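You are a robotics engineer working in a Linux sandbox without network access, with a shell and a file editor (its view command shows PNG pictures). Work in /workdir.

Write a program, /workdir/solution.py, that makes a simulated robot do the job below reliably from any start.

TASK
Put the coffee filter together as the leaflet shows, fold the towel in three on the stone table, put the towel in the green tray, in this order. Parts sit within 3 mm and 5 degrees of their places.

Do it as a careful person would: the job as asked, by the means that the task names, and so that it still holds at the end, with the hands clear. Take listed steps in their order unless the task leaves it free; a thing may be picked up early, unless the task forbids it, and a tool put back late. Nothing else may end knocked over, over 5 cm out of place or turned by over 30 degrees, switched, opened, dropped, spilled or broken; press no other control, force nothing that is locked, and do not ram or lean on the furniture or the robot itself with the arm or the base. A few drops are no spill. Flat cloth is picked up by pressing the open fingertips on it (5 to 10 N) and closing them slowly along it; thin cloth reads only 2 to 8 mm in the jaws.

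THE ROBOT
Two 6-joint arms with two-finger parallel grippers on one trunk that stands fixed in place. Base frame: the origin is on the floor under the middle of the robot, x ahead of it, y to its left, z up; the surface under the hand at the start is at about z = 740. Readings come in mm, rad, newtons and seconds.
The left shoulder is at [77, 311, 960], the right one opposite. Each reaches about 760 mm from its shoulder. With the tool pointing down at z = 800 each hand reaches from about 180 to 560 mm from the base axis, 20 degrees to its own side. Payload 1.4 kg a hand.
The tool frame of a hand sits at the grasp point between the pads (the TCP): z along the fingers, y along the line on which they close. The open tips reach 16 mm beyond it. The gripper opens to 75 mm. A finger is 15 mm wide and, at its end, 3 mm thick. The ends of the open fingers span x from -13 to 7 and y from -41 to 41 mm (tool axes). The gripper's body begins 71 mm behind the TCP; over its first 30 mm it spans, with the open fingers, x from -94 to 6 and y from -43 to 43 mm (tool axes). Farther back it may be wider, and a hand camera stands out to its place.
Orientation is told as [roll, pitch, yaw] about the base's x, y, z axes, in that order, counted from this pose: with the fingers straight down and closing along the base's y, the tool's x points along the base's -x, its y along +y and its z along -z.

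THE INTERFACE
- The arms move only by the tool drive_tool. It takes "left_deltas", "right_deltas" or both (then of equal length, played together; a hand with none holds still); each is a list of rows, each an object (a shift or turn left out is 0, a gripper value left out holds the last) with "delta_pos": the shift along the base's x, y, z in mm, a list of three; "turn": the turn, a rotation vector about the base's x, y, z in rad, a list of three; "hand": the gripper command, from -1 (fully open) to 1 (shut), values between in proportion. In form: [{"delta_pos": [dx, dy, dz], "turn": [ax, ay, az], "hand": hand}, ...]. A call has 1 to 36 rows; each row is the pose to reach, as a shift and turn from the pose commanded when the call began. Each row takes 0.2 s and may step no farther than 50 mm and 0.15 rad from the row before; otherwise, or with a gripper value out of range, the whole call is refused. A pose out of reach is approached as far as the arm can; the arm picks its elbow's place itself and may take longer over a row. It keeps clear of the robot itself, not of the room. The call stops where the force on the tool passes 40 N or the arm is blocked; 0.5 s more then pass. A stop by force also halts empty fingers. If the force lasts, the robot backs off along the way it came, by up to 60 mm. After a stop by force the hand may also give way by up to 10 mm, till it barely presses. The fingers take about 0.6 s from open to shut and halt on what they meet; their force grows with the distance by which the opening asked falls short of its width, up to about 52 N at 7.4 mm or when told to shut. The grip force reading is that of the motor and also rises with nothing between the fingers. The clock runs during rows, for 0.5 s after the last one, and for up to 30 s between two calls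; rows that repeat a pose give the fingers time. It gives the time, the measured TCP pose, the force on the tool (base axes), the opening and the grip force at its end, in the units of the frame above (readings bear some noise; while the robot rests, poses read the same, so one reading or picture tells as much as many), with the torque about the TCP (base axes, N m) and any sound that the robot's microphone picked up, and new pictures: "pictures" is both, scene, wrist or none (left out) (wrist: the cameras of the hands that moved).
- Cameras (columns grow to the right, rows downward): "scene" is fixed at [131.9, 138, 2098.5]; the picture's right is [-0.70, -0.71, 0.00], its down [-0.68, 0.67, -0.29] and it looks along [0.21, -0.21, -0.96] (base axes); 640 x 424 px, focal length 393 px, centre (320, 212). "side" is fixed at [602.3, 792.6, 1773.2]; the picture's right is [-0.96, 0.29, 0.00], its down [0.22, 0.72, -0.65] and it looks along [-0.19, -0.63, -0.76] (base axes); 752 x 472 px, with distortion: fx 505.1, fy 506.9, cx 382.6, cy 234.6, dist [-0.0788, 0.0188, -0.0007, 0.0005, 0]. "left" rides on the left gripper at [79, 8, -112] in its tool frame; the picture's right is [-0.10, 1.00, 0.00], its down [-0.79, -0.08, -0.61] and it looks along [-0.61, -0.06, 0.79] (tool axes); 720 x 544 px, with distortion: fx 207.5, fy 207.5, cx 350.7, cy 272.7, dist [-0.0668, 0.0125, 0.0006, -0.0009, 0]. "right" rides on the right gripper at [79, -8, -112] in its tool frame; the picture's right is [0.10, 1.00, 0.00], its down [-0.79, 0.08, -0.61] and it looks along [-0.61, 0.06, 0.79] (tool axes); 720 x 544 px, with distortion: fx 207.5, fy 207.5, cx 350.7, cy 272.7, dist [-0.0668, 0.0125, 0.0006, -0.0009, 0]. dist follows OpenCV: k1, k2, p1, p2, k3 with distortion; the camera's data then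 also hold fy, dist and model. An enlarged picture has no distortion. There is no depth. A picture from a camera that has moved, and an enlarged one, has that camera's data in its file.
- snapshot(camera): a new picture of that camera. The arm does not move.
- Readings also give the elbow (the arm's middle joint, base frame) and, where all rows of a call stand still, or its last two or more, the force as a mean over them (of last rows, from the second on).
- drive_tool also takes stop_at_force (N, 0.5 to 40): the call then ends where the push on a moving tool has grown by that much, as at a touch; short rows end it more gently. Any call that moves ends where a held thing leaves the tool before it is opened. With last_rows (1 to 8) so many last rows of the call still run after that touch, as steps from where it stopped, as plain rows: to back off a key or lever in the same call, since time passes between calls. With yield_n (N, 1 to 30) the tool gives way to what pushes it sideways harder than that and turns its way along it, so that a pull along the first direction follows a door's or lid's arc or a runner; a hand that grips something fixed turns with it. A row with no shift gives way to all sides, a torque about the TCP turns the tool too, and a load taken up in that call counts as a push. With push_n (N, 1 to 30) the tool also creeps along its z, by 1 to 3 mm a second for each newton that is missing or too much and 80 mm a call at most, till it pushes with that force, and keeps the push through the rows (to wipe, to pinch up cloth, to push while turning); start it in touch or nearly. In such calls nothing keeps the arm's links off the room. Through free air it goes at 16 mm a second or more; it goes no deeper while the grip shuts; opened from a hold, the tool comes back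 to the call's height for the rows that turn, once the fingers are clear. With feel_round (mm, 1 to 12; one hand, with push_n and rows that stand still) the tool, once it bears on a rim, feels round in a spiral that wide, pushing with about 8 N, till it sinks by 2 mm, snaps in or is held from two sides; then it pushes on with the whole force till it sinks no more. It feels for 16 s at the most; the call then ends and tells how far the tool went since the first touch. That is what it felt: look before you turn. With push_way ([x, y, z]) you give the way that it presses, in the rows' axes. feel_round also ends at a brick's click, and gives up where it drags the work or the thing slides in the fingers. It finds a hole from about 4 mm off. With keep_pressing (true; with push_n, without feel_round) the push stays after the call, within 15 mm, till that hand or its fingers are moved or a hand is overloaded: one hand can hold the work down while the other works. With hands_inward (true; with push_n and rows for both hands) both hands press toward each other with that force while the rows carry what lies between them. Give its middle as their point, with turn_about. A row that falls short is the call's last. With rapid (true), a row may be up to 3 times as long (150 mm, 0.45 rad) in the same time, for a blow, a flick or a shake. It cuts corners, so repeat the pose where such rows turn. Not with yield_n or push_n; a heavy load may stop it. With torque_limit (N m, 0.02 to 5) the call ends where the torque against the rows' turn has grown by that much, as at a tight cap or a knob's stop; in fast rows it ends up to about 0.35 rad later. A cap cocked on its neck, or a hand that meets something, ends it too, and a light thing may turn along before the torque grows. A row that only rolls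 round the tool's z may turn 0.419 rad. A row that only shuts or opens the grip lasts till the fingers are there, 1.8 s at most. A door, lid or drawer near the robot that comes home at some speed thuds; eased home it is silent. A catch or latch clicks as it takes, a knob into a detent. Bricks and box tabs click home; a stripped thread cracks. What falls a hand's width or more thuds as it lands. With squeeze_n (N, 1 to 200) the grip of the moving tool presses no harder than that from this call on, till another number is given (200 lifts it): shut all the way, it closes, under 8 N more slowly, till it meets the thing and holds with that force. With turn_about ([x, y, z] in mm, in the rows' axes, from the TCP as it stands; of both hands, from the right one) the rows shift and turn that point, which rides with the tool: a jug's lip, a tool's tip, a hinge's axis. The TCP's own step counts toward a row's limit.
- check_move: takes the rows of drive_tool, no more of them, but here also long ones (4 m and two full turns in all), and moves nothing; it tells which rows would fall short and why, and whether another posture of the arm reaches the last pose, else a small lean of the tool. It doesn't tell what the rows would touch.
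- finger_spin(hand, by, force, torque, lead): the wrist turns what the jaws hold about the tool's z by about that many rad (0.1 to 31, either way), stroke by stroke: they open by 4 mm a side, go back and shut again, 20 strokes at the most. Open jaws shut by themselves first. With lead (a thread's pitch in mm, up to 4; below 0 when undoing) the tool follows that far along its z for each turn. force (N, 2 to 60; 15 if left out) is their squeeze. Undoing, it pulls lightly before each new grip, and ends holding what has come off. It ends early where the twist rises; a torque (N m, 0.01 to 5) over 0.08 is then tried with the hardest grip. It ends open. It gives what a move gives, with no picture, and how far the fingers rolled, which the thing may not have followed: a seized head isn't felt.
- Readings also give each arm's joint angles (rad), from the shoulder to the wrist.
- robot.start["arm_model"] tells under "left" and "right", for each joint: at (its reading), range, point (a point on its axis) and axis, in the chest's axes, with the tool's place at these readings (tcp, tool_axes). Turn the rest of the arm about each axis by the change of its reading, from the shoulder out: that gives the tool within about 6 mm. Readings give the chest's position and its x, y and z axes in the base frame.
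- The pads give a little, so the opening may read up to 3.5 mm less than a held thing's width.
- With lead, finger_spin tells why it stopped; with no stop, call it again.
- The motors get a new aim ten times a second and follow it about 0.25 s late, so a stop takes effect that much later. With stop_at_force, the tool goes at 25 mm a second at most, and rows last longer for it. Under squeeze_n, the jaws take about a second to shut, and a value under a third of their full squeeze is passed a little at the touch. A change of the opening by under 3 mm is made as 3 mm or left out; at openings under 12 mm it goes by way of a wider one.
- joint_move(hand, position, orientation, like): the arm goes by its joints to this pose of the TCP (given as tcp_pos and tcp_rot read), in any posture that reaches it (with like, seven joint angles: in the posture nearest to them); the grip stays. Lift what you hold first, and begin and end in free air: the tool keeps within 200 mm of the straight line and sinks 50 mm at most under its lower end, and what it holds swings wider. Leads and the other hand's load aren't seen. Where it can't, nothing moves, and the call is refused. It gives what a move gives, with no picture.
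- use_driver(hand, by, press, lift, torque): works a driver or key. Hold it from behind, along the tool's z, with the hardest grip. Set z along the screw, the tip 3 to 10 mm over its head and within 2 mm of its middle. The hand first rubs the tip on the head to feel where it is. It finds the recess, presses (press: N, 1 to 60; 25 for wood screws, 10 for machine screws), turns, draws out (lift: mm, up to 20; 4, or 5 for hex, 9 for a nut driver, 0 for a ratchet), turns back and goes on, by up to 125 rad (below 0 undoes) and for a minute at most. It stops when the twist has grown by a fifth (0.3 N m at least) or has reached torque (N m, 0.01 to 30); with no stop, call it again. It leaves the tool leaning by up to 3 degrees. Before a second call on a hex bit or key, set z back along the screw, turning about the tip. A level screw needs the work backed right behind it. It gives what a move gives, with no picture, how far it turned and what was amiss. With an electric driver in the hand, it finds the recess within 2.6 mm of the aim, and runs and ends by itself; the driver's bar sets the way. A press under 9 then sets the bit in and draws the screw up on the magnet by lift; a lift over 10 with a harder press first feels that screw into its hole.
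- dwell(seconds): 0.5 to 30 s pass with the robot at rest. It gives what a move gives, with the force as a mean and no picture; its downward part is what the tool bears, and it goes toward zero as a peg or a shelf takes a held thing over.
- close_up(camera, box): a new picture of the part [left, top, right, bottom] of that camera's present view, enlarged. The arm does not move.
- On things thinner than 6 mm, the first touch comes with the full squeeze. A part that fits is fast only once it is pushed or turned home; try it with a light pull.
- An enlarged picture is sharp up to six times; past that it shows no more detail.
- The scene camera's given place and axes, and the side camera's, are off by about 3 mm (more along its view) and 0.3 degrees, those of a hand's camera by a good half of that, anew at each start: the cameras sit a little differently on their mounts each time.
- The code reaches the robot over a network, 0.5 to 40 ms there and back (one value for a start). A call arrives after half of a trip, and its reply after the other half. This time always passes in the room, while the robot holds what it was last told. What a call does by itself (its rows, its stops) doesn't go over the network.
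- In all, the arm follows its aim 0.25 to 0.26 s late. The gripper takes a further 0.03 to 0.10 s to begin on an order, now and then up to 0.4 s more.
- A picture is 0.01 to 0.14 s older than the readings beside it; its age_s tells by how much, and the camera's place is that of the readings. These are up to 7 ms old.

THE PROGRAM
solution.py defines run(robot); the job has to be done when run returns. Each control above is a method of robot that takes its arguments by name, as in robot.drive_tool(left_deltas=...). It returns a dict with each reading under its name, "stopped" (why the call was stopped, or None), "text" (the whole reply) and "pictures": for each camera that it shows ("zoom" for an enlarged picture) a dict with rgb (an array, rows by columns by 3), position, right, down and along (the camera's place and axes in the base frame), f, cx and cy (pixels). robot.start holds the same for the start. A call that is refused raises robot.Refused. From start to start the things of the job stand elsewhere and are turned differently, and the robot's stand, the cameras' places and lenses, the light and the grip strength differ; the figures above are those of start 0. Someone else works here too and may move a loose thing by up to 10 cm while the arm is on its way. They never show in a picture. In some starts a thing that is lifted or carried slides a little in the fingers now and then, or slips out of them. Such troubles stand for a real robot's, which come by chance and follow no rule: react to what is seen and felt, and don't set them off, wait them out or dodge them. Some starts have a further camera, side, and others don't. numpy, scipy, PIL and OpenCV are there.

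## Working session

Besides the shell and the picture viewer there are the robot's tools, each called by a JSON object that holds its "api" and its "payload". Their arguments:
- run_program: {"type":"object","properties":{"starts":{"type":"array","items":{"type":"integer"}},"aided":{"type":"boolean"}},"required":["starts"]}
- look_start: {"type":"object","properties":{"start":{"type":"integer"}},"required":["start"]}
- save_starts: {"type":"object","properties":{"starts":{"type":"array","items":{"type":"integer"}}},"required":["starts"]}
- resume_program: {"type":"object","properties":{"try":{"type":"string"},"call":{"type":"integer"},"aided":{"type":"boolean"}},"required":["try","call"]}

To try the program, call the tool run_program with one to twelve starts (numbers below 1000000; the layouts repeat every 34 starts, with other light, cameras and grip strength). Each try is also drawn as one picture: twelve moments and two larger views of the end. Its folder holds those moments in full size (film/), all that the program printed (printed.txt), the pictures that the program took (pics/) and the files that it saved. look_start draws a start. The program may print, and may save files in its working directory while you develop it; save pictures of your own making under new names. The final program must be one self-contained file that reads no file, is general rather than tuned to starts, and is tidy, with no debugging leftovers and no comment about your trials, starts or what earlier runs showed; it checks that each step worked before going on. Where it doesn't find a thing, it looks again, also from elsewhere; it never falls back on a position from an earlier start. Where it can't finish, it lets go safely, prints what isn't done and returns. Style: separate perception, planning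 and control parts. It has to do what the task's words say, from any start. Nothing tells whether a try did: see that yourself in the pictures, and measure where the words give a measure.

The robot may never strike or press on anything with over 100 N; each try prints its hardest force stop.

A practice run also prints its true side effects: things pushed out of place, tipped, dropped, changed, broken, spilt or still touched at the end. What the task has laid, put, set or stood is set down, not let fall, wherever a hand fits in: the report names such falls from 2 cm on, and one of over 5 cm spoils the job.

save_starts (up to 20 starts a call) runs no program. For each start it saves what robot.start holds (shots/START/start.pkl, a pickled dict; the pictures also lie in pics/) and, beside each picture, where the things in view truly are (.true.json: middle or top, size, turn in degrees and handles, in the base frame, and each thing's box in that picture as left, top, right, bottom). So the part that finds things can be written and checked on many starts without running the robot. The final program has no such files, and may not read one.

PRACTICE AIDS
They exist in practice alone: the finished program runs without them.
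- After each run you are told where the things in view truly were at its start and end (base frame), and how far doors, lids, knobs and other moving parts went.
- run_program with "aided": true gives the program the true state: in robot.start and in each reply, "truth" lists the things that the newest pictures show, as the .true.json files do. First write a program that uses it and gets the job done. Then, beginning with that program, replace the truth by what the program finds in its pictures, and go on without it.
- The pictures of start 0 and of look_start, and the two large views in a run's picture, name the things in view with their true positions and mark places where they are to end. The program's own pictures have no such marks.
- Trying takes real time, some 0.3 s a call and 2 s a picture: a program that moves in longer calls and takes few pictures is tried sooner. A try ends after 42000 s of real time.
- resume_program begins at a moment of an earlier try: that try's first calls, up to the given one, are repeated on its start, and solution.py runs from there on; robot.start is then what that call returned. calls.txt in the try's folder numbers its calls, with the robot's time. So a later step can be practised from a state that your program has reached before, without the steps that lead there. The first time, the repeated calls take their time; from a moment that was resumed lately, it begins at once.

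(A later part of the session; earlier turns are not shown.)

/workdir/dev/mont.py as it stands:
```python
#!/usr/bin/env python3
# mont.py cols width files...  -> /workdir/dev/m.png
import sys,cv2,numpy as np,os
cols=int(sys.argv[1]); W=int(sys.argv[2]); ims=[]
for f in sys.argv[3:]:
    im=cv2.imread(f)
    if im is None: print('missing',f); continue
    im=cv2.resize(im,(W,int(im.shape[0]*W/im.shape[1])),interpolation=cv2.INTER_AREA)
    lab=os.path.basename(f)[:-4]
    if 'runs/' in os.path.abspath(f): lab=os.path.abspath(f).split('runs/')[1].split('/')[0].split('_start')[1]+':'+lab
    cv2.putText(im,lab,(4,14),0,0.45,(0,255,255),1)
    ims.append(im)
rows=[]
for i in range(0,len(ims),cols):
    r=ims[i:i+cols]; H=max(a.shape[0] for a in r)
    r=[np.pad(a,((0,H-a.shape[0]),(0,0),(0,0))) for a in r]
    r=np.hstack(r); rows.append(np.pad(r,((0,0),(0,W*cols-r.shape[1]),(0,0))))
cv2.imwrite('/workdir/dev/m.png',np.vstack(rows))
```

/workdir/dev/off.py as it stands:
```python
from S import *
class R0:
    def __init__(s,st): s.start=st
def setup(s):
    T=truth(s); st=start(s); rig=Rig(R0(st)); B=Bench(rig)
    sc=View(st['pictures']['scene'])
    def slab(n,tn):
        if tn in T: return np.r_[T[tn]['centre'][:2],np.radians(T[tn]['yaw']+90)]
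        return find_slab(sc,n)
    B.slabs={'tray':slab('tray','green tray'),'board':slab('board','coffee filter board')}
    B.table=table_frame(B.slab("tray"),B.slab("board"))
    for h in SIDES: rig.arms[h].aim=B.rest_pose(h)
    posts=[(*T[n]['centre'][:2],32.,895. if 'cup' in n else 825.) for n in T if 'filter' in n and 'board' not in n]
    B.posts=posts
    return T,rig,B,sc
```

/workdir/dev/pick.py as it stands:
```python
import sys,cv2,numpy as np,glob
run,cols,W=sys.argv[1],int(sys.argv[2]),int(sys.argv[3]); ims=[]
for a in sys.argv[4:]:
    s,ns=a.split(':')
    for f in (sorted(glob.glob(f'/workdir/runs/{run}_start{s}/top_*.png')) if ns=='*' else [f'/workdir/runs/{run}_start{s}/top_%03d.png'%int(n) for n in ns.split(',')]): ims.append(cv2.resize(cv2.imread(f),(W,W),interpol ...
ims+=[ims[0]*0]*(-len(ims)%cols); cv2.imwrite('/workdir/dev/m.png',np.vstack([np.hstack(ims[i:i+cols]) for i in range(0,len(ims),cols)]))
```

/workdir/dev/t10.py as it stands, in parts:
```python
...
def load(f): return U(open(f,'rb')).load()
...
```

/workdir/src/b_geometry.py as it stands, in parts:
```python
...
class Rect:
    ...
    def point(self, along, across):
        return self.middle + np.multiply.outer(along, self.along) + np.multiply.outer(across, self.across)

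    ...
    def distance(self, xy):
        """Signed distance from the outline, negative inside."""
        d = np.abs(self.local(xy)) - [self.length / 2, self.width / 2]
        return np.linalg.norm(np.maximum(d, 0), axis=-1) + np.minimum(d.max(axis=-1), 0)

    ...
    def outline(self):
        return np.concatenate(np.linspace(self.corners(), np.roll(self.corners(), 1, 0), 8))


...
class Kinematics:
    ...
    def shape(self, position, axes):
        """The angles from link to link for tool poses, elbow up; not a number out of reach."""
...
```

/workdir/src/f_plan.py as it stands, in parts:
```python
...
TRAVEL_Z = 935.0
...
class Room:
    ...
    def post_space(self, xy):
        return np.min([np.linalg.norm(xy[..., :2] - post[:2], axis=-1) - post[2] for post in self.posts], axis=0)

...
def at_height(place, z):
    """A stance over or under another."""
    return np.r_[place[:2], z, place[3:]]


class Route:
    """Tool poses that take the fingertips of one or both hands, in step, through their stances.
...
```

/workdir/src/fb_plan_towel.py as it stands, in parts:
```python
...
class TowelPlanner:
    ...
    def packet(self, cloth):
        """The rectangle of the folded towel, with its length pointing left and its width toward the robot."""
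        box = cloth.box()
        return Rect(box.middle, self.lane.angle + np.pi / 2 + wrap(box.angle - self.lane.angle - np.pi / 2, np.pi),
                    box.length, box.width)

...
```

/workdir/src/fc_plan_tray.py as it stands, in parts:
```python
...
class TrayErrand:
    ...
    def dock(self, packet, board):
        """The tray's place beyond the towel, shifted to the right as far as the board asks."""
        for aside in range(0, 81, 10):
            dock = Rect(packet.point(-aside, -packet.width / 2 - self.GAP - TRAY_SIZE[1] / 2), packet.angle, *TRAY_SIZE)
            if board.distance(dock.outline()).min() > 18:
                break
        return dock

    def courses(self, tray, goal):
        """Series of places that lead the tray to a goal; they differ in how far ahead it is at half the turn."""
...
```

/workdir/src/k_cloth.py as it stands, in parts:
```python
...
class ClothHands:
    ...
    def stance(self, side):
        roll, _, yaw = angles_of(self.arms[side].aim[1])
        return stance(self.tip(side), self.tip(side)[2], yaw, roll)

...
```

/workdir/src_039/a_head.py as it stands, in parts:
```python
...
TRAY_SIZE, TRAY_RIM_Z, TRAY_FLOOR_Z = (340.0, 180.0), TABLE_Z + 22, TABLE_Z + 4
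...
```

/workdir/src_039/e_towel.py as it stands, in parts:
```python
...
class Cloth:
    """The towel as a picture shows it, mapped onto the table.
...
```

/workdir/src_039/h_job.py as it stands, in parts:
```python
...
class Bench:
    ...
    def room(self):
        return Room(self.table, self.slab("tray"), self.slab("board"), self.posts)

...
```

```bash
cd /workdir; grep -E 'TRACK|STEP|NOTE|thud|slid|slip' runs/041_start92/log.txt | sed -n '/STEP add ..plunger.. True/,$p' | cut -c1-170 | head -70
```

```text
STEP add ['plunger'] True built 3 ['lid']
TRACK #230 lid seen 0.91 moved [-0.8  0.  -0.2] tilt 0.2/0 err [-1.7  4.2  0.8]
TRACK #243 lid seen 0.37 moved [-5.  -2.1  0.7] tilt 4.5/2 err [-2.9  3.8  3.4]
TRACK #249 lid seen 0.42 moved [-0.8  0.9  0.2] tilt 2.1/7 err [-1.3  2.1  2.1]
TRACK #249 chamber seen 0.99 moved [ 5.7  0.2 -0.4] tilt 0.2/0 err [-0.5  2.7 -2.2]
TRACK #254 chamber seen 0.91 moved [0.1 1.9 0.5] tilt 0.5/0 err [-0.7  4.5 -1.7]
TRACK #263 chamber seen 1.00 moved [-1.2 -0.3 -0.1] tilt 0.6/0 err [-1.8  4.  -1.8]
TRACK #272 chamber seen 1.00 moved [0.7 0.  0.3] tilt 0.8/0 err [-1.3  4.  -1.4]
TRACK #285 lid seen 0.42 moved [-0.1  0.2  0.1] tilt 6.6/13 err [-1.7  4.5 -0.1]
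NOTE #286 slip_on [3.8 0.  5.5] {'cha': ([4, 0, 56], 2), 'plu': ([2, 0, 54], 2), 'lid': ([4, 0, 99], 13)} cup [477. 344. 778.] 2
TRACK #292 lid seen 0.41 moved [-1.2  0.2  0. ] tilt 2.4/8 err [-2.   3.5  3.7]
TRACK #292 chamber seen 1.00 moved [ 2.2 -1.3 -0.8] tilt 0.8/0 err [-1.7  2.9 -2.3]
TRACK #297 chamber seen 1.00 moved [0.2 1.4 0.3] tilt 1.0/0 err [-1.6  4.2 -2. ]
TRACK #314 lid seen 0.39 moved [-0.2 -0.6  1.5] tilt 11.4/16 err [-1.5  4.4 -0.8]
NOTE #315 slip_on [ 4.5 -1.4  5.5] {'cha': ([4, 0, 56], 3), 'plu': ([3, 0, 54], 3), 'lid': ([4, 0, 99], 16)} cup [481. 344. 778.] 3
TRACK #321 lid seen 0.40 moved [-0.3 -0.2 -0.1] tilt 2.5/9 err [-3.2  1.7  3.6]
TRACK #321 chamber seen 1.00 moved [ 4.2 -2.1 -0.7] tilt 1.0/0 err [-1.4  2.2 -2.8]
TRACK #332 chamber seen 1.00 moved [-0.2  1.4  0.4] tilt 1.4/0 err [-1.7  3.3 -2.4]
TRACK #335 chamber seen 0.98 moved [0.3 0.8 0.2] tilt 1.4/0 err [-1.4  4.1 -2.2]
TRACK #338 chamber seen 1.00 moved [-0.5 -0.4  0.1] tilt 1.5/0 err [-2.   3.6 -2.2]
TRACK #353 lid seen 0.40 moved [-0.6 -0.2  1.9] tilt 8.3/15 err [-5.2  4.7 -3. ]
NOTE #354 slip_on [5.3 1.6 4.4] {'cha': ([5, 1, 55], 4), 'plu': ([5, 1, 53], 4), 'lid': ([6, 1, 99], 15)} cup [487. 344. 779.] 4
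TRACK #358 lid seen 0.86 moved [ 1.6  0.9 -0.8] tilt 0.8/34 err [ 3.4  4.9 -6.9]
STEP in_place ['lid'] True built 3 []
STEP leave ['lid'] True built 4 []
STEP add ['lid'] True built 4 []
NOTE #359 END 0 {'cha': ([0, 0, 56], 0), 'plu': ([-1, 0, 54], 0), 'lid': ([-4, 0, 100], 34)} cup [483. 344. 777.] 0
```

```bash
cd /workdir; ls runs/041_start92/p_* | tail -22 | tr '\n' ' '; python3 dev/mont.py 4 400 runs/041_start93/p_238.jpg runs/041_start93/p_244.jpg runs/041_start93/p_247.jpg runs/041_start93/p_392.jpg $(ls runs/041_start92/p_* | tail -22 | sed -n '1p;3p;5p;7p;9p;12p;21p;22p')
```

```text
runs/041_start92/p_178.jpg runs/041_start92/p_187.jpg runs/041_start92/p_202.jpg runs/041_start92/p_211.jpg runs/041_start92/p_218.jpg runs/041_start92/p_223.jpg runs/041_start92/p_230.jpg runs/041_start92/p_243.jpg runs/041_start92/p_249.jpg runs/041_start92/p_254.jpg runs/041_start92/p_263.jpg runs/041_start92/p_272.jpg runs/041_start92/p_285.jpg runs/041_start92/p_292.jpg runs/041_start92/p_297.jpg runs/041_start92/p_314.jpg runs/041_start92/p_321.jpg runs/041_start92/p_332.jpg runs/041_start92/p_335.jpg runs/041_start92/p_338.jpg runs/041_start92/p_353.jpg runs/041_start92/p_358.jpg 
```

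```bash
cd /workdir; python3 dev/mont.py 4 400 runs/041_start93/p_{227,244,247}.jpg runs/041_start95/$(ls runs/041_start95 | grep '^p_' | tail -1) runs/041_start92/p_{243,249,285,358}.jpg
```

```text
(no output)
```

View /workdir/dev/m.png

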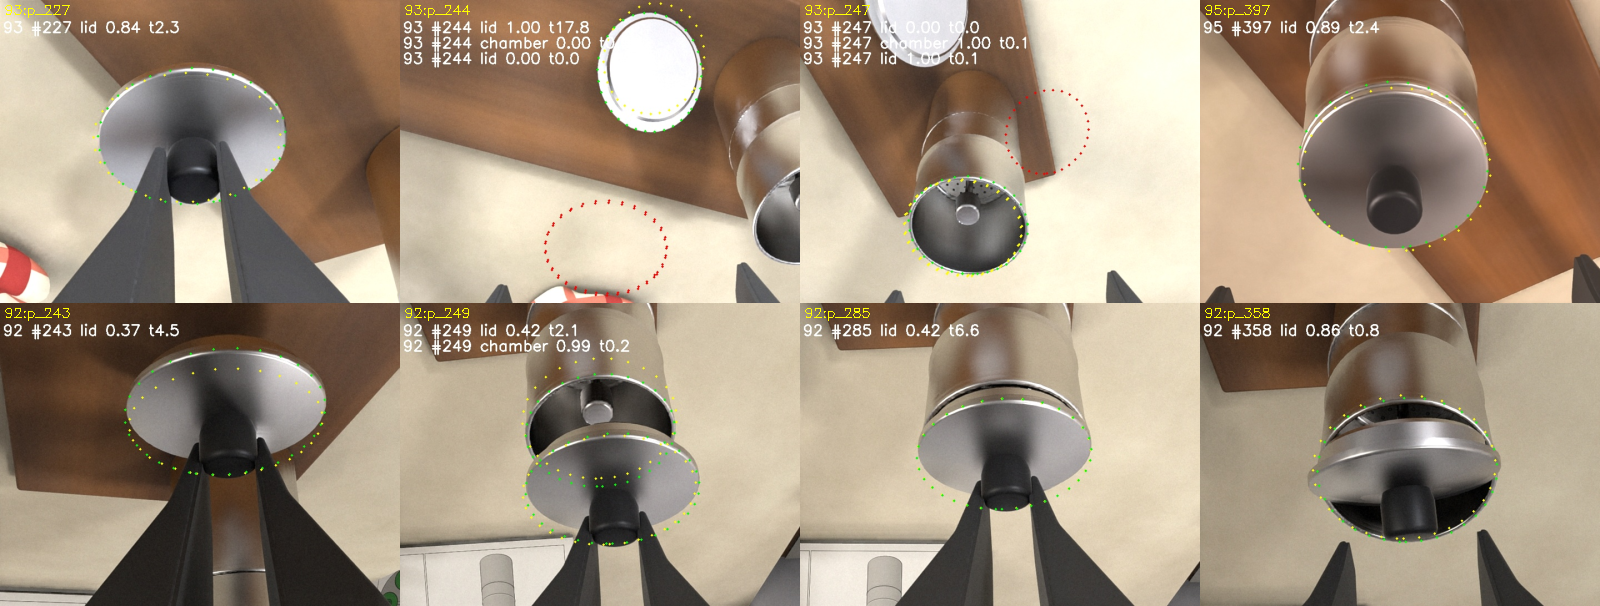

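```bash
cd /workdir/dev; cat S.py; cat > t46.py <<'E'
from S import *
import S
J=load_ck('/workdir/runs/041_start87/trouble_471.pkl') if 'load_ck' in dir() else None
E
head -30 t41.py
```

```text
# loads the current src modules into one namespace:  from S import *
import glob as _g, json, os, pickle, sys, time, glob
for _f in sorted(_g.glob('/workdir/src/*.py')): exec(compile(open(_f).read(),_f,'exec'),globals())
np.set_printoptions(precision=2,suppress=True,linewidth=170)
def truth(s):
    th={}
    for f in glob.glob(f'/workdir/shots/{s%34}/pics/*.true.json'):
        for t in json.load(open(f))['things']: th[t['name']]=t
    return th
def start(s): return pickle.load(open(f'/workdir/shots/{s}/start.pkl','rb'))
def loadv(f):
    f=f[:-4] if f.endswith('.png') else f
    j=f+'.json' if os.path.exists(f+'.json') else os.path.join(os.path.dirname(f),'000_'+f.split('_')[-1]+'.json')
    c=json.load(open(j)); c['rgb']=cv2.imread(f+'.png')[:,:,::-1].copy(); return View(c)
def save_montage(ims,cols,W=None,f='/workdir/dev/m.png'):
    if W: ims=[cv2.resize(i,(W,int(i.shape[0]*W/i.shape[1])),interpolation=cv2.INTER_AREA) for i in ims]
    ims=[np.dstack([i]*3) if i.ndim==2 else i for i in ims]
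    H=max(i.shape[0] for i in ims); W=max(i.shape[1] for i in ims)
    ims=[np.pad(i,((0,H-i.shape[0]),(0,W-i.shape[1]),(0,0))) for i in ims]; ims+=[ims[0]*0]*(-len(ims)%cols)
    cv2.imwrite(f,np.vstack([np.hstack(ims[i:i+cols]) for i in range(0,len(ims),cols)])[:,:,::-1])
sys.modules['<run_path>']=sys.modules[__name__]
def scatter(x,y,c,title='',W=480):
    im=np.full((W,W,3),255,np.uint8); x,y=np.asarray(x,float),np.asarray(y,float)
    if not len(x): return im
    lo=np.array([x.min(),y.min()]); hi=np.array([x.max(),y.max()])+1e-6; P=lambda a,b:(int(35+(a-lo[0])/(hi[0]-lo[0])*(W-45)),int(W-25-(b-lo[1])/(hi[1]-lo[1])*(W-50)))
    for k in (0,1):
        st=10**np.floor(np.log10(hi[k]-lo[k])); st=st/5 if (hi[k]-lo[k])/st<2 else st/2 if (hi[k]-lo[k])/st<5 else st
        for t in np.arange(np.ceil(lo[k]/st)*st,hi[k],st):
            a,b=(P(t,lo[1]),P(t,hi[1])) if k==0 else (P(lo[0],t),P(hi[0],t)); cv2.line(im,a,b,(220,220,220)); cv2.putText(im,'%g'%round(t,4),(a[0]-12,W-8) if k==0 else (0,a[1]+4),0,.4,(0,0,0))
    for a,b,k in zip(x,y,np.broadcast_to(c,x.shape)): cv2.circle(im,P(a,b),2,[(0,0,255),(255,0,0),(0,160,0),(0,0,0)][int(k)],-1)
    cv2.putText(im,title,(40,15),0,.5,(0,0,0)); return im
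# why is the partner corner not taken after a diagonal lay?
from off import *
import re,glob,ast,collections,sys,pickle,types
def loadp(f):
    class U(pickle.Unpickler):
        def find_class(s,m,n):
            return globals()[n] if n in globals() and not m.startswith('numpy') else super().find_class(m,n)
    return U(open(f,'rb')).load()
cases=[]
for run in ('038','039'):
  for d in sorted(glob.glob(f'../runs/{run}_start*')):
    s=int(d.split('start')[1]); want=None
    for l in open(d+'/log.txt'):
        if l.startswith('SPREAD'):
            h=ast.literal_eval(l[l.index('{'):l.index('}')+1]); sp=int(l.split()[3])
            want=(h,sp) if len(h)==2 and abs(h['left'][0]-h['right'][0])==2 and sp>385 else None
        elif l.startswith('#') and ' l[' in l and ' r[' in l: pos=[ast.literal_eval(x) for x in re.findall(r'\] (\[[^\]]*\]) F',l)]
        elif l.startswith('LOOK') and want:
            n=int(l.split()[1][1:])
            if l.split()[2]=='both': cases.append((run,s,n,want,pos))
            want=None
out=[]
for run,s,n,(h,sp),pos in cases:
    v,t,slabs,to,origin,count,col,lane,tag=loadp(f'../runs/{run}_start{s}/look_{n:03d}.pkl')
    C=np.array(t['own_corners'])+to
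    c=Cloth(v,lane.point(-90,0),260.,col,lambda xy:np.zeros(xy.shape[:-1],bool),lambda xy:np.zeros(xy.shape[:-1],bool))
    E=[(e,c.uncovered(e)) for e in c.corners if min(norm(e.point-np.array(p[:2])) for p in pos)>100]
    out.append((run,s,n,h,sp,pos,slabs,lane,C,E))
pickle.dump(out,open('/tmp/dcases.pkl','wb')); print(len(out))
```

```bash
cd /workdir; python3 dev/pick.py 041 4 400 88:534,550 78:367,579,600 86:519 87:320,471 94:325 92:545,579,673
```

```text
(no output)
```

View /workdir/dev/m.png

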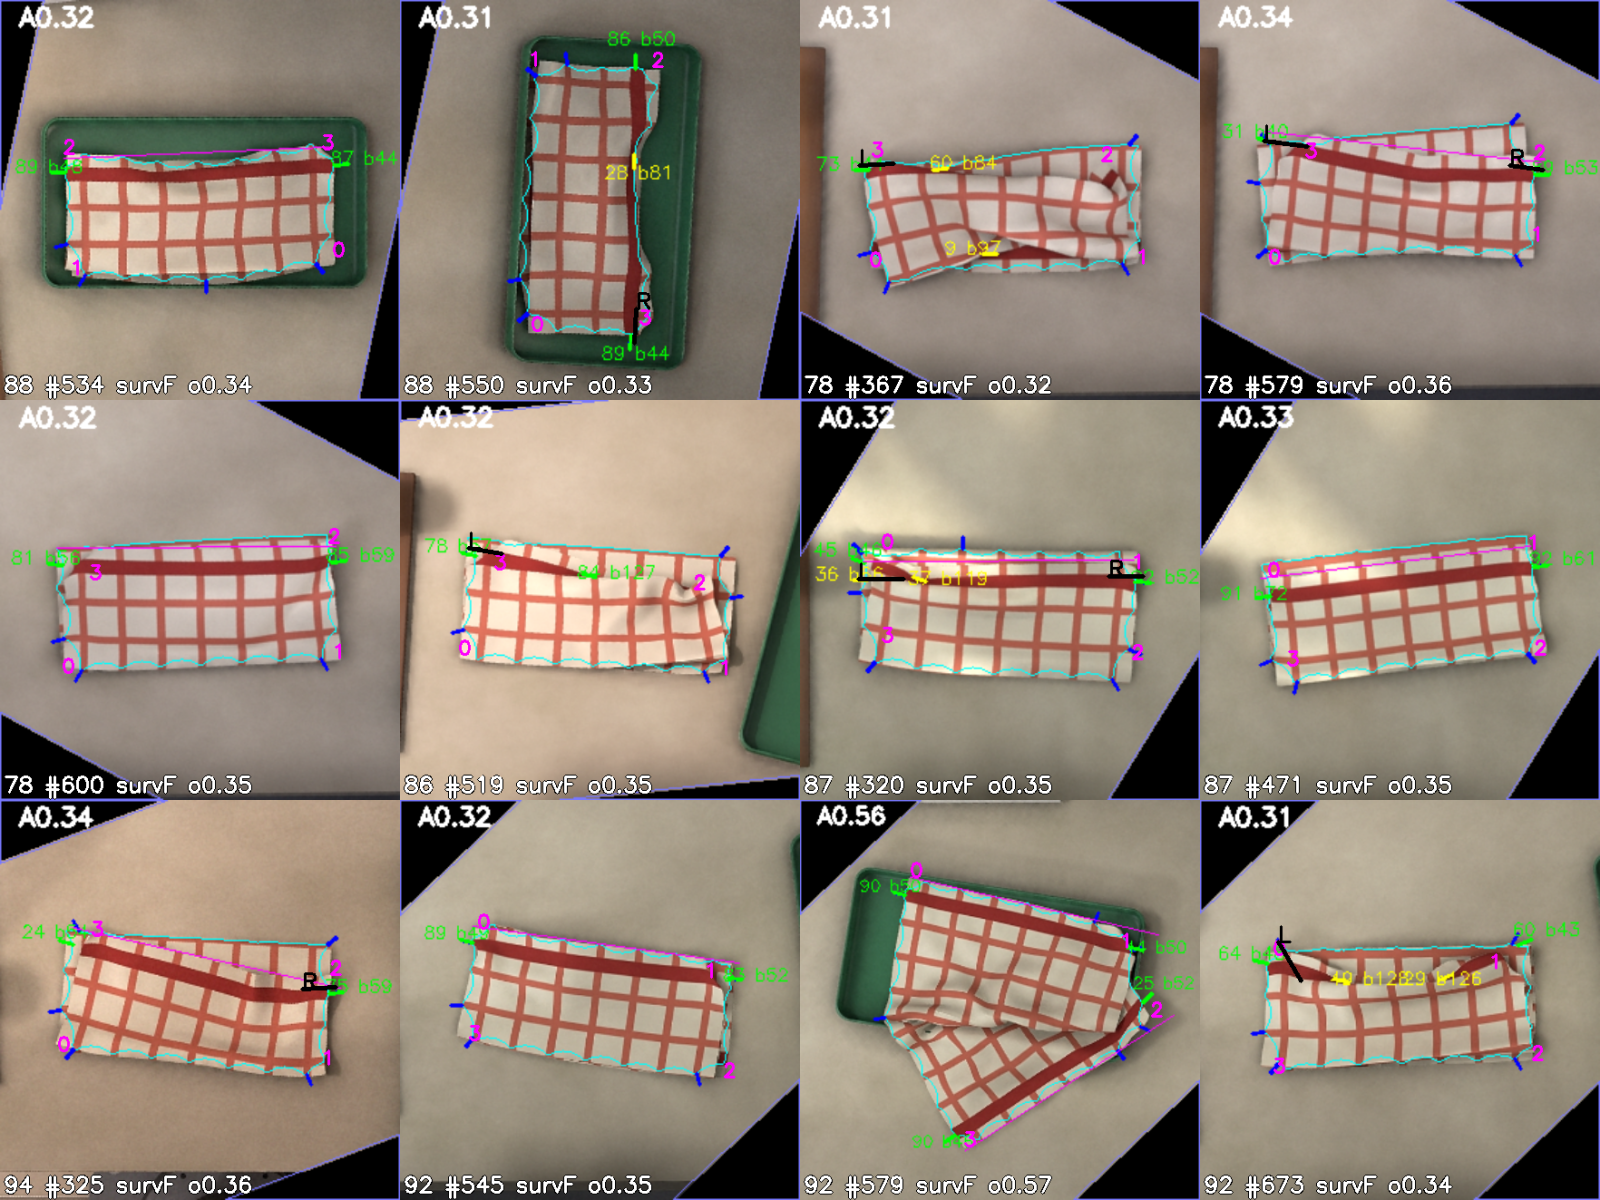

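```bash
cd /workdir; for s in 78 86 92 94 87; do echo == $s; grep -E 'LOOK|PINCH|WIPE' runs/041_start$s/log.txt | grep -B4 'WIPE.*fold' | cut -c1-175 | sed 's/\[\[.*\]\] //'; done
```

```text
== 78
LOOK #345 surv [127, 261, 77, 283] 0.59 759.0 hems [(284, 2, 0, 1), (299, 2, 37, 95)] 
PINCH #348 left flat V- b55 w36 op 2.0 tilt 0.11 err [-1.  -2.3 -2.7]
PINCH #348 right flat V- b55 w36 op 0.8 tilt 0.11 err [ 1.2 -2.6  2.7]
LOOK #354 fold [347, 274, 350, 247] 0.87 861.0 hems [(283, 2, 0, -1)] 
WIPE #362 fold [2.0, 1.6] span 221 hem before 213 after 241 z [4 2]
--
LOOK #557 surv [89, 271, 132, 271] 0.62 758.0 hems [(283, 2, 0, 0), (283, 2, 0, 84)] 
PINCH #560 right flat V- b55 w36 op 6.4 tilt 0.12 err [ 2.9 -4.5  1.8]
PINCH #560 left flat V- b55 w36 op 2.4 tilt 0.12 err [ 2.3 -2.6 -2.1]
LOOK #566 fold [337, 276, 356, 228] 0.87 869.0 hems [(282, 2, 0, -1)] 
WIPE #574 fold [2.4, 2.0] span 223 hem before 210 after 246 z [16  3]
LOOK #579 survF [120, 283, 90, 246] 0.36 761.0 hems [(299, 2, 15, 38)] 
PINCH #581 left end V- b55 w48 op 3.6 tilt 0.12 err [ 1.  -4.3  0.4]
PINCH #581 right flat V- b55 w36 op 2.0 tilt 0.13 err [1.1 6.4 5. ]
LOOK #587 fold [338, 279, 351, 223] 0.84 871.0 hems [(280, 2, 0, -2)] 
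WIPE #595 fold [2.4, 2.0] span 225 hem before 222 after 250 z [19  3]
== 86
LOOK #496 surv [97, 244, 139, 264] 0.62 758.0 hems [(276, 2, 0, 1), (286, 2, 19, 99)] 
PINCH #500 right flat V- b55 w36 op 1.8 tilt 0.15 err [ 7.7  2.4 -0.5]
PINCH #500 left flat V- b55 w36 op 2.8 tilt 0.12 err [ 2.6 -0.9 -4.2]
LOOK #506 fold [325, 270, 332, 221] 0.81 868.0 hems [(282, 2, 0, -1)] 
WIPE #514 fold [2.8, 1.8] span 212 hem before 202 after 216 z [3 3]
== 92
LOOK #523 surv [119, 265, 91, 244] 0.64 769.0 hems [(283, 2, 0, 1)] 
PINCH #526 left flat V- b55 w36 op 2.6 tilt 0.13 err [ 1.3 -0.5 -1.5]
PINCH #526 right flat V- b55 w36 op 2.4 tilt 0.13 err [2.2 2.1 0.3]
LOOK #532 fold [330, 226, 341, 283] 0.81 868.0 hems [(273, 2, 10, -1)] 
WIPE #540 fold [2.6, 2.2] span 216 hem before 216 after 254 z [13  3]
--
LOOK #651 surv [133, 259, 122, 255] 0.62 769.0 hems [(281, 2, 19, 1)] 
PINCH #654 right end V- b55 w48 op 2.4 tilt 0.12 err [ 1.4 -0.2  0.7]
PINCH #654 left flat V- b55 w36 op 2.4 tilt 0.13 err [ 2.5 -3.8 -2. ]
LOOK #660 fold [333, 200, 344, 278] 0.81 865.0 hems [(280, 1, 0, -2)] 
WIPE #668 fold [2.2, 2.2] span 218 hem before 197 after 232 z [20 14]
== 94
LOOK #302 surv [86, 256, 113, 278] 0.53 778.0 hems [(286, 2, 0, 1)] 
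PINCH #306 left flat V- b55 w36 op 2.5 tilt 0.14 err [ 5.  -3.1 -0.5]
PINCH #306 right flat V- b55 w36 op 1.1 tilt 0.13 err [ 4.3 -0.4 -3.2]
LOOK #312 fold [350, 275, 348, 233] 0.86 870.0 hems [(281, 2, 0, -2)] 
WIPE #320 fold [2.5, 1.4] span 215 hem before 225 after 260 z [12 13]
--
LOOK #417 surv [125, 273, 133, 262] 0.62 764.0 hems [(283, 2, 0, 0), (282, 2, 0, 86)] 
PINCH #420 left flat V- b55 w36 op 4.9 tilt 0.12 err [ 1.6 -1.6  0.3]
PINCH #420 right flat V- b55 w36 op 2.1 tilt 0.10 err [-1.5  0.6 -2.7]
LOOK #426 fold [336, 226, 344, 275] 0.87 872.0 hems [(282, 2, 0, -1)] 
WIPE #434 fold [2.2, 1.8] span 220 hem before 221 after 271 z [14  7]
== 87
LOOK #298 surv [136, 282, 188, 231] 0.65 778.0 hems [(281, 2, 0, 2), (306, 2, 43, 94)] 
PINCH #301 right flat V- b55 w36 op 2.5 tilt 0.13 err [ 2.  -0.8 -1.8]
PINCH #301 left flat V- b55 w36 op 2.0 tilt 0.14 err [ 3.2 -1.8 -2.1]
LOOK #307 fold [344, 236, 361, 262] 0.87 877.0 hems [(284, 2, 1, 0)] 
WIPE #315 fold [1.9, 1.9] span 217 hem before 202 after 264 z [20 26]
--
LOOK #448 surv [109, 280, 96, 264] 0.62 759.0 hems [(284, 2, 0, 1), (283, 2, 0, 99)] 
PINCH #452 left flat V- b55 w36 op 4.9 tilt 0.12 err [4.8 1.9 1.2]
PINCH #452 right flat V- b55 w36 op 2.2 tilt 0.12 err [ 1.8  0.8 -1.5]
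LOOK #458 fold [349, 235, 357, 259] 0.85 882.0 hems [(282, 2, 1, -2)] 
WIPE #466 fold [1.8, 1.9] span 222 hem before 223 after 281 z [ 8 20]
```

```bash
cd /workdir; python3 dev/pick.py 041 4 400 78:345,354,557,566 86:496,506 94:302,312 87:298,307 92:651,660; grep -A14 'LOOK #506' runs/041_start86/log.txt | cut -c1-200
```

```text
LOOK #506 fold [[-209, 126, 8], [-186, -142, 22], [136, -112, 94], [99, 104, 107]] [325, 270, 332, 221] 0.81 868.0 hems [(282, 2, 0, -1)] 
#507 t=720/1261 l[22] [431.5, 133.0, 773.9] F[-4.0, 1.4, 0.3] op 2.8 r[22] [415.3, -60.1, 768.1] F[-3.9, -2.0, 2.2] op 1.8 
#508 t=721/1265 l[2] [433.7, 131.6, 774.9] F[-3.1, 1.6, 1.2] op 13.8 r[2] [415.6, -59.7, 768.5] F[-0.3, -0.3, 0.7] op 13.8 
#509 t=723/1269 l[6] [436.8, 182.6, 794.5] F[0.1, 0.0, -1.8] op 13.8 r[6] [413.4, -106.9, 784.3] F[2.6, 2.9, -1.7] op 13.8 
#510 t=724/1270 l[2] [435.6, 183.3, 795.0] F[0.3, -0.5, -1.4] op 19.8 r[2] [410.5, -109.3, 784.4] F[2.7, 1.8, -1.3] op 19.8 
#511 t=726/1271 l[7] [439.6, 183.8, 957.2] F[0.6, -0.4, -1.3] op 19.8 r[7] [420.2, -106.7, 952.6] F[0.2, 0.2, -1.5] op 19.8 
#512 t=727/1271 l[2] [433.4, 185.7, 959.8] F[-2.6, -0.3, -1.3] op 44.8 r[2] [413.7, -109.6, 954.3] F[-0.3, 0.5, -1.6] op 44.8 
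WIPE #514 fold [2.8, 1.8] span 212 hem before 202 after 216 z [3 3]
#515 t=730/1274 l[9] [196.1, 329.1, 1037.6] F[-0.1, -0.8, 0.1] op 44.8 r[9] [180.1, -331.5, 1031.9] F[-1.0, -1.1, -1.6] op 44.8 
#516 t=731/1274 l[1] [193.6, 327.7, 1037.2] F[-0.7, -0.4, -0.7] op 44.8 
CHECKPOINT f_516 516
LOOK #519 survF [[-206, 125, 4], [-203, -154, 11], [-114, -119, 3], [-112, 96, 3]] [98, 279, 96, 216] 0.35 767.0 hems [] 
PACKET #519 t732 flaw 113 true [17 18 38 34] hems 279 216 287 x 130 out 334 at [-59 272] z 11
#520 t=737/1279 l[15] [441.6, 143.4, 767.4] F[0.1, 0.8, 1.7] op 36.0 
#521 t=742/1297 l[16] [439.7, 126.2, 760.0] F[0.2, 2.8, 7.6] op 2.5 {'push_n': 7.0, 'push_way': [0, 0, -1], 'squeeze_n': 15.0}
```

View /workdir/dev/m.png

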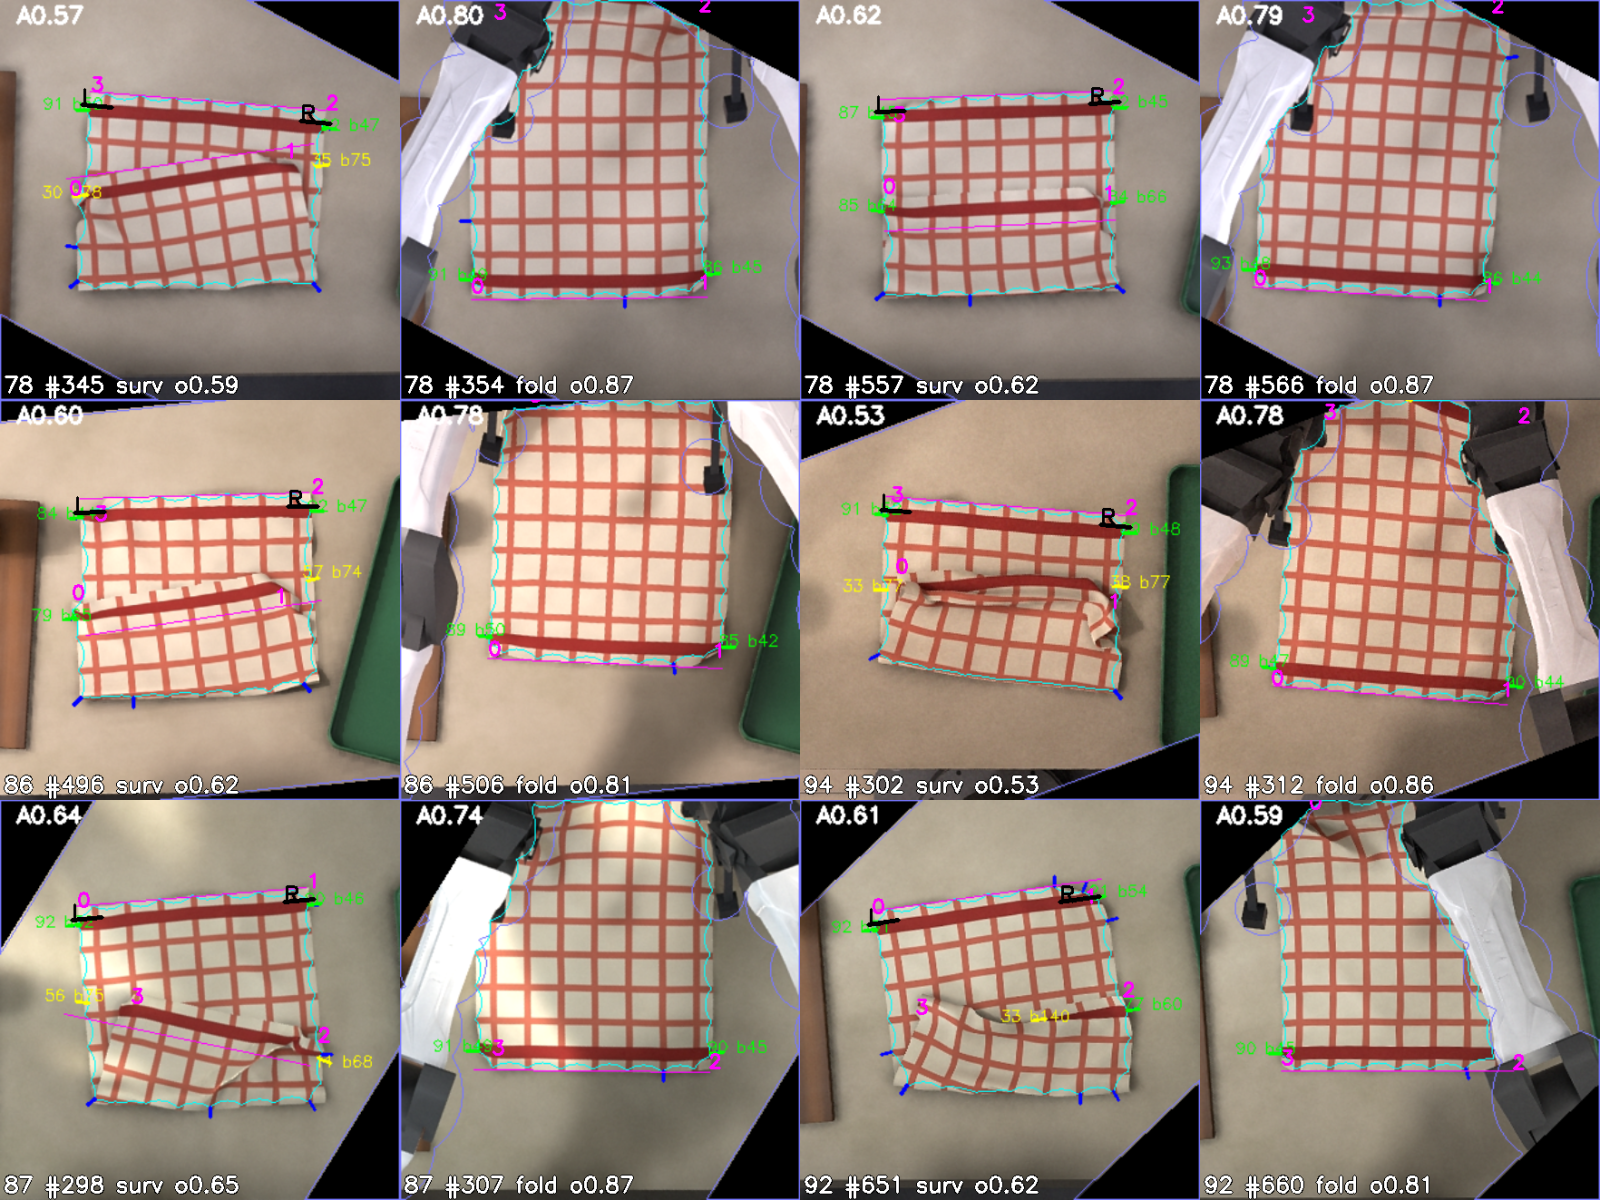

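```bash
cd /workdir; grep -h SPREAD runs/0{38,39,40,41}_start*/log.txt | python3 -c "
import sys,ast
for l in sys.stdin:
    h=ast.literal_eval(l[l.index('{'):l.index('}')+1]); sp=int(l.split()[3])
    if len(h)<2: print('LOST',l[:150].strip()); continue
    a,b=h['left'],h['right']
    if {a[0],b[0]} in ({0,1},{2,3}) and a[1]<32 and b[1]<32 and sp<300: print(sp,a[1],b[1],l[l.index('}')+1:l.index('hang')].strip(),end=' | ')
"; echo; grep -h 'WIPE.*fold' runs/0{38,39,41}_start*/log.txt | awk '{print $7,$10,$12}' | sort -n | tr '\n' '|'
```

```text
224 20 21 [(219, 1.5), (229, 3.5)] | 262 23 22 [(260, 1.9), (267, 5.4)] | 262 8 24 [(257, 2.4), (267, 5.1)] | 245 11 21 [(241, 1.3), (250, 4.0)] | LOST SPREAD #284 195 298 {'left': (3, 8, 2.3)} [(255, 2.9), (303, 0.5)] hang 405 of 409
262 22 16 [(259, 1.8), (267, 5.6)] | 215 7 4 [(215, 1.6), (220, 4.6)] | 239 18 21 [(231, 0.8), (244, 6.2)] | 232 19 14 [(231, 2.6), (237, 7.1)] | 252 26 16 [(249, 2.4), (257, 10.0)] | 246 30 15 [(242, 1.5), (251, 4.1)] | 263 15 16 [(260, 2.6), (268, 7.2)] | 241 28 22 [(239, 2.0), (246, 3.9)] | 204 21 31 [(199, -0.7), (209, 3.6)] | 232 26 26 [(228, 2.7), (237, 7.9)] | 242 18 24 [(238, 1.5), (247, 4.2)] | LOST SPREAD #1156 195 288 {'right': (2, 31, 2.3)} [(259, 1.6), (293, 1.0)] hang 405 of 406
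259 12 25 [(256, 2.3), (264, 6.5)] | 222 7 13 [(215, 0.4), (227, 3.2)] | 208 20 17 [(206, 2.8), (213, 7.3)] | 224 7 12 [(223, 1.9), (229, 6.2)] | 271 14 25 [(262, -0.8), (276, 3.6)] | 232 10 26 [(229, 2.4), (237, 4.7)] | 235 8 14 [(231, 3.1), (240, 7.4)] | 218 13 31 [(215, 2.1), (223, 5.4)] | 285 11 23 [(277, 2.9), (290, 8.2)] | 248 13 12 [(236, 1.8), (253, 4.5)] | 254 22 11 [(239, 2.2), (259, 3.2)] | 237 8 11 [(231, 2.9), (242, 6.5)] | 247 30 6 [(237, 1.5), (252, 3.8)] | 203 23 22 [(197, -0.3), (208, 3.9)] | 244 18 19 [(237, 2.4), (249, 3.6)] | 256 21 17 [(254, 3.1), (261, 7.7)] | 243 15 22 [(241, 2.0), (248, 3.7)] | 224 6 26 [(218, 1.8), (229, 3.3)] | 228 15 23 [(224, 3.1), (233, 8.5)] | 239 28 4 [(234, 2.2), (244, 5.7)] | 264 8 17 [(261, 1.3), (269, 4.1)] | 251 16 26 [(249, 3.1), (256, 9.5)] | 261 10 24 [(259, 2.8), (266, 6.1)] | 204 20 27 [(198, 1.2), (209, 3.7)] | 239 19 20 [(237, 1.9), (244, 5.0)] | 211 17 1 [(211, 1.9), (216, 5.9)] | 264 26 9 [(262, 2.7), (269, 5.4)] | 234 11 22 [(230, 2.9), (239, 7.7)] | 196 25 11 [(194, 1.1), (201, 5.0)] | 261 22 19 [(260, 2.1), (266, 5.6)] | 260 5 16 [(259, 2.3), (265, 4.9)] | 263 25 18 [(250, 3.2), (268, 7.3)] | 272 20 10 [(264, 1.4), (277, 3.3)] | 259 30 8 [(249, 2.3), (264, 6.4)] | 231 13 14 [(228, 2.7), (236, 8.2)] | 267 21 6 [(262, 2.0), (272, 3.6)] | 261 30 11 [(257, 2.2), (266, 7.1)] | 221 6 11 [(219, 1.8), (226, 4.2)] | 244 12 16 [(237, 1.0), (249, 5.2)] | 240 15 18 [(238, 1.7), (245, 4.4)] | 262 22 3 [(262, 1.5), (267, 5.0)] | 241 23 20 [(242, 1.9), (246, 3.8)] | 262 15 17 [(260, 2.9), (267, 4.3)] | 246 30 14 [(241, 1.7), (251, 3.6)] | 241 28 14 [(233, 2.7), (246, 5.0)] | 269 22 6 [(261, 2.1), (274, 3.3)] | 259 9 9 [(253, 2.7), (264, 6.2)] | 247 16 8 [(242, 1.2), (252, 3.4)] | 247 7 8 [(239, 2.2), (252, 3.6)] | 261 18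 7 [(252, 2.6), (266, 8.3)] | 280 29 21 [(271, 3.1), (285, 9.5)] | 260 27 22 [(254, 2.9), (265, 6.9)] | 244 7 18 [(242, 1.3), (249, 4.1)] | 195 14 16 [(190, 3.7)] | 238 19 23 [(232, 2.2), (243, 5.0)] | 222 19 6 [(214, 2.8), (227, 3.4)] | 243 24 24 [(233, 2.4), (248, 4.7)] | 245 15 20 [(240, 2.0), (250, 3.4)] | 222 18 17 [(216, 1.4), (227, 5.0)] | 267 24 16 [(263, 2.0), (272, 4.5)] | 241 29 16 [(240, 2.2), (246, 3.4)] | 262 21 21 [(260, 1.8), (267, 4.9)] | 245 23 28 [(234, 2.4), (250, 4.4)] | 267 24 20 [(261, 2.3), (272, 5.1)] | 204 23 25 [(198, 0.1), (209, 3.3)] | 265 17 24 [(262, 1.1), (270, 3.5)] | 267 17 14 [(262, 2.2), (272, 4.6)] | 238 22 20 [(230, 2.6), (243, 6.8)] | 240 5 5 [(230, 2.5), (245, 6.1)] | 239 14 28 [(234, 2.8), (244, 5.2)] | 262 14 5 [(254, 2.0), (267, 6.3)] | 263 8 4 [(255, 2.6), (268, 6.2)] | 254 14 8 [(251, 3.0), (259, 8.9)] | 250 20 6 [(240, 1.8), (255, 3.4)] | 241 23 28 [(234, 1.5), (246, 6.1)] | 240 10 16 [(238, 0.5), (245, 5.3)] | 239 29 17 [(238, 1.6), (244, 5.6)] | 220 25 23 [(217, 1.5), (225, 4.6)] | 222 17 25 [(212, 2.4), (227, 4.3)] | 240 26 6 [(237, 1.7), (245, 4.7)] | 222 9 20 [(221, 1.2), (227, 4.0)] | 247 22 16 [(242, 1.0), (252, 4.0)] | 224 13 8 [(217, 1.9), (229, 4.1)] | 262 8 23 [(262, 2.2), (267, 5.3)] | 229 17 13 [(218, 1.7), (234, 3.4)] | 237 25 10 [(232, 1.7), (242, 5.0)] | 236 21 14 [(232, 2.3), (241, 6.2)] | 246 30 24 [(235, 2.2), (251, 3.5)] | 247 19 22 [(240, 1.8), (252, 3.2)] | 246 22 11 [(238, 1.6), (251, 3.9)] | 236 16 31 [(233, 2.9), (241, 7.0)] | 245 9 19 [(235, 2.9), (250, 4.6)] | 227 14 20 [(225, 2.4), (232, 5.4)] | 241 23 25 [(237, 1.6), (246, 5.5)] | 242 16 25 [(241, 1.5), (247, 4.3)] | 238 26 5 [(238, 1.5), (243, 4.7)] | 278 25 15 [(272, 3.1), (283, 9.8)] | 264 8 21 [(264, 1.4), (269, 4.4)] | 260 28 11 [(252, 2.7),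 (265, 8.4)] | 212 15 19 [(211, 2.6), (217, 6.4)] | 226 11 17 [(220, 1.1), (231, 3.2)] | 264 21 29 [(263, 2.4), (269, 4.8)] | 262 30 14 [(257, 3.1), (267, 5.7)] | 200 21 17 [(195, 1.9), (205, 5.4)] | 244 27 14 [(242, 1.0), (249, 4.2)] | 241 24 17 [(239, 3.0), (246, 5.0)] | 240 26 17 [(233, 2.7), (245, 5.1)] | 204 16 26 [(196, 0.5), (209, 4.5)] | 258 13 21 [(253, 2.7), (263, 8.5)] | 251 3 9 [(238, 2.5), (256, 3.8)] | 286 14 13 [(281, 2.4), (291, 6.3)] | 266 14 19 [(262, 2.2), (271, 4.2)] | 215 16 4 [(209, 2.9), (220, 6.3)] | 247 6 2 [(241, 1.5), (252, 3.5)] | 230 9 25 [(229, 3.2), (235, 8.8)] | 
206 204 281|206 207 251|207 217 247|208 208 274|209 209 259|210 211 274|211 210 258|212 202 216|212 206 248|213 199 271|213 209 261|214 211 272|214 213 268|214 214 265|215 223 264|215 225 260|216 216 254|216 230 263|217 202 264|217 217 250|217 217 250|217 229 272|218 197 232|218 210 240|218 216 272|218 216 279|218 217 272|218 217 276|218 217 276|218 219 269|220 221 271|221 213 241|221 229 275|222 223 281|223 210 246|224 219 275|225 222 250|236 234 279|
```

```bash
cd /workdir/dev; cat >> S.py <<'E'
def loadp(f):
    class U(pickle.Unpickler):
        def find_class(s,m,n):
            return globals()[n] if n in globals() and not m.startswith('numpy') else super().find_class(m,n)
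    return U(open(f,'rb')).load()
E
cat > t46.py <<'E'
from S import *
J=loadp('/workdir/runs/041_start87/trouble_471.pkl'); J.rig.is_clear=lambda p:True
v,t,slabs,to,origin,count,col,lane,tag=loadp('/workdir/runs/041_start87/look_471.pkl')
c=Cloth(v,origin+count*.75,count*.75,col,J.off_limits,lambda xy:np.zeros(xy.shape[:-1],bool))
P=J.planner; pk=P.packet(c); room=P.room; E=J.errand; d=E.dock(pk,room.board)
print(pk.middle,pk.angle,'tray',room.tray.middle,room.tray.angle,'dock',d.middle,'board',room.board.middle,room.posts,room.table.middle,room.table.width)
for course in E.courses(room.tray,d):
    rims=np.array([p.outline() for p in course]); print([int(x.min()) for x in (25-room.table.distance(rims),room.board.distance(rims),room.post_space(rims)-10)])
    for grip in (0,-40,-80,40,-120):
        way=[stance(p.point(grip,TRAY_SIZE[1]/2-1.5),TRAY_FLOOR_Z+6,p.angle) for p in course]
        r=Route(room,P.arms,{'right':way},np.inf); r2=Route(room,P.arms,{'right':[at_height(way[0],TRAVEL_Z)]+way},60.); print('  ',grip,r.lack,r2.lack,r.tilts['right'],way[0][:2],way[-1][:2])
    break
E
python3 t46.py
```

```text
[367.09 -26.93] 1.693367200767087 tray [ 369.68 -397.32] 0.09619966812792789 dock [550.07  -4.39] board [339.77 263.09] [(np.float64(398.47516191502183), np.float64(262.1322201861129), np.float64(27.958999187651706), np.float64(887.8167132290315))] [419.66 -64.18] 1161.0877773299912
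[-34, 38, 78]
   0 0.0 0.0 [0.1 0.1 0.1 0.1 0.1 0.1 0.1 0.1 0.1] [ 361.18 -309.23] [462.23 -15.21]
   -40 0.0 0.0 [0.1 0.1 0.1 0.1 0.1 0.1 0.1 0.1 0.1] [ 321.36 -313.08] [467.12 -54.91]
   -80 0.0 0.0 [0.1 0.1 0.1 0.1 0.1 0.1 0.1 0.1 0.1] [ 281.55 -316.92] [472.01 -94.61]
   40 0.0 0.0 [0.1  0.1  0.1  0.1  0.1  0.1  0.1  0.15 0.1 ] [ 400.99 -305.39] [457.34  24.49]
   -120 0.0 0.0 [-0.1  0.1  0.1  0.1  0.1  0.1  0.1  0.1  0.1] [ 241.73 -320.76] [ 476.9  -134.31]
```

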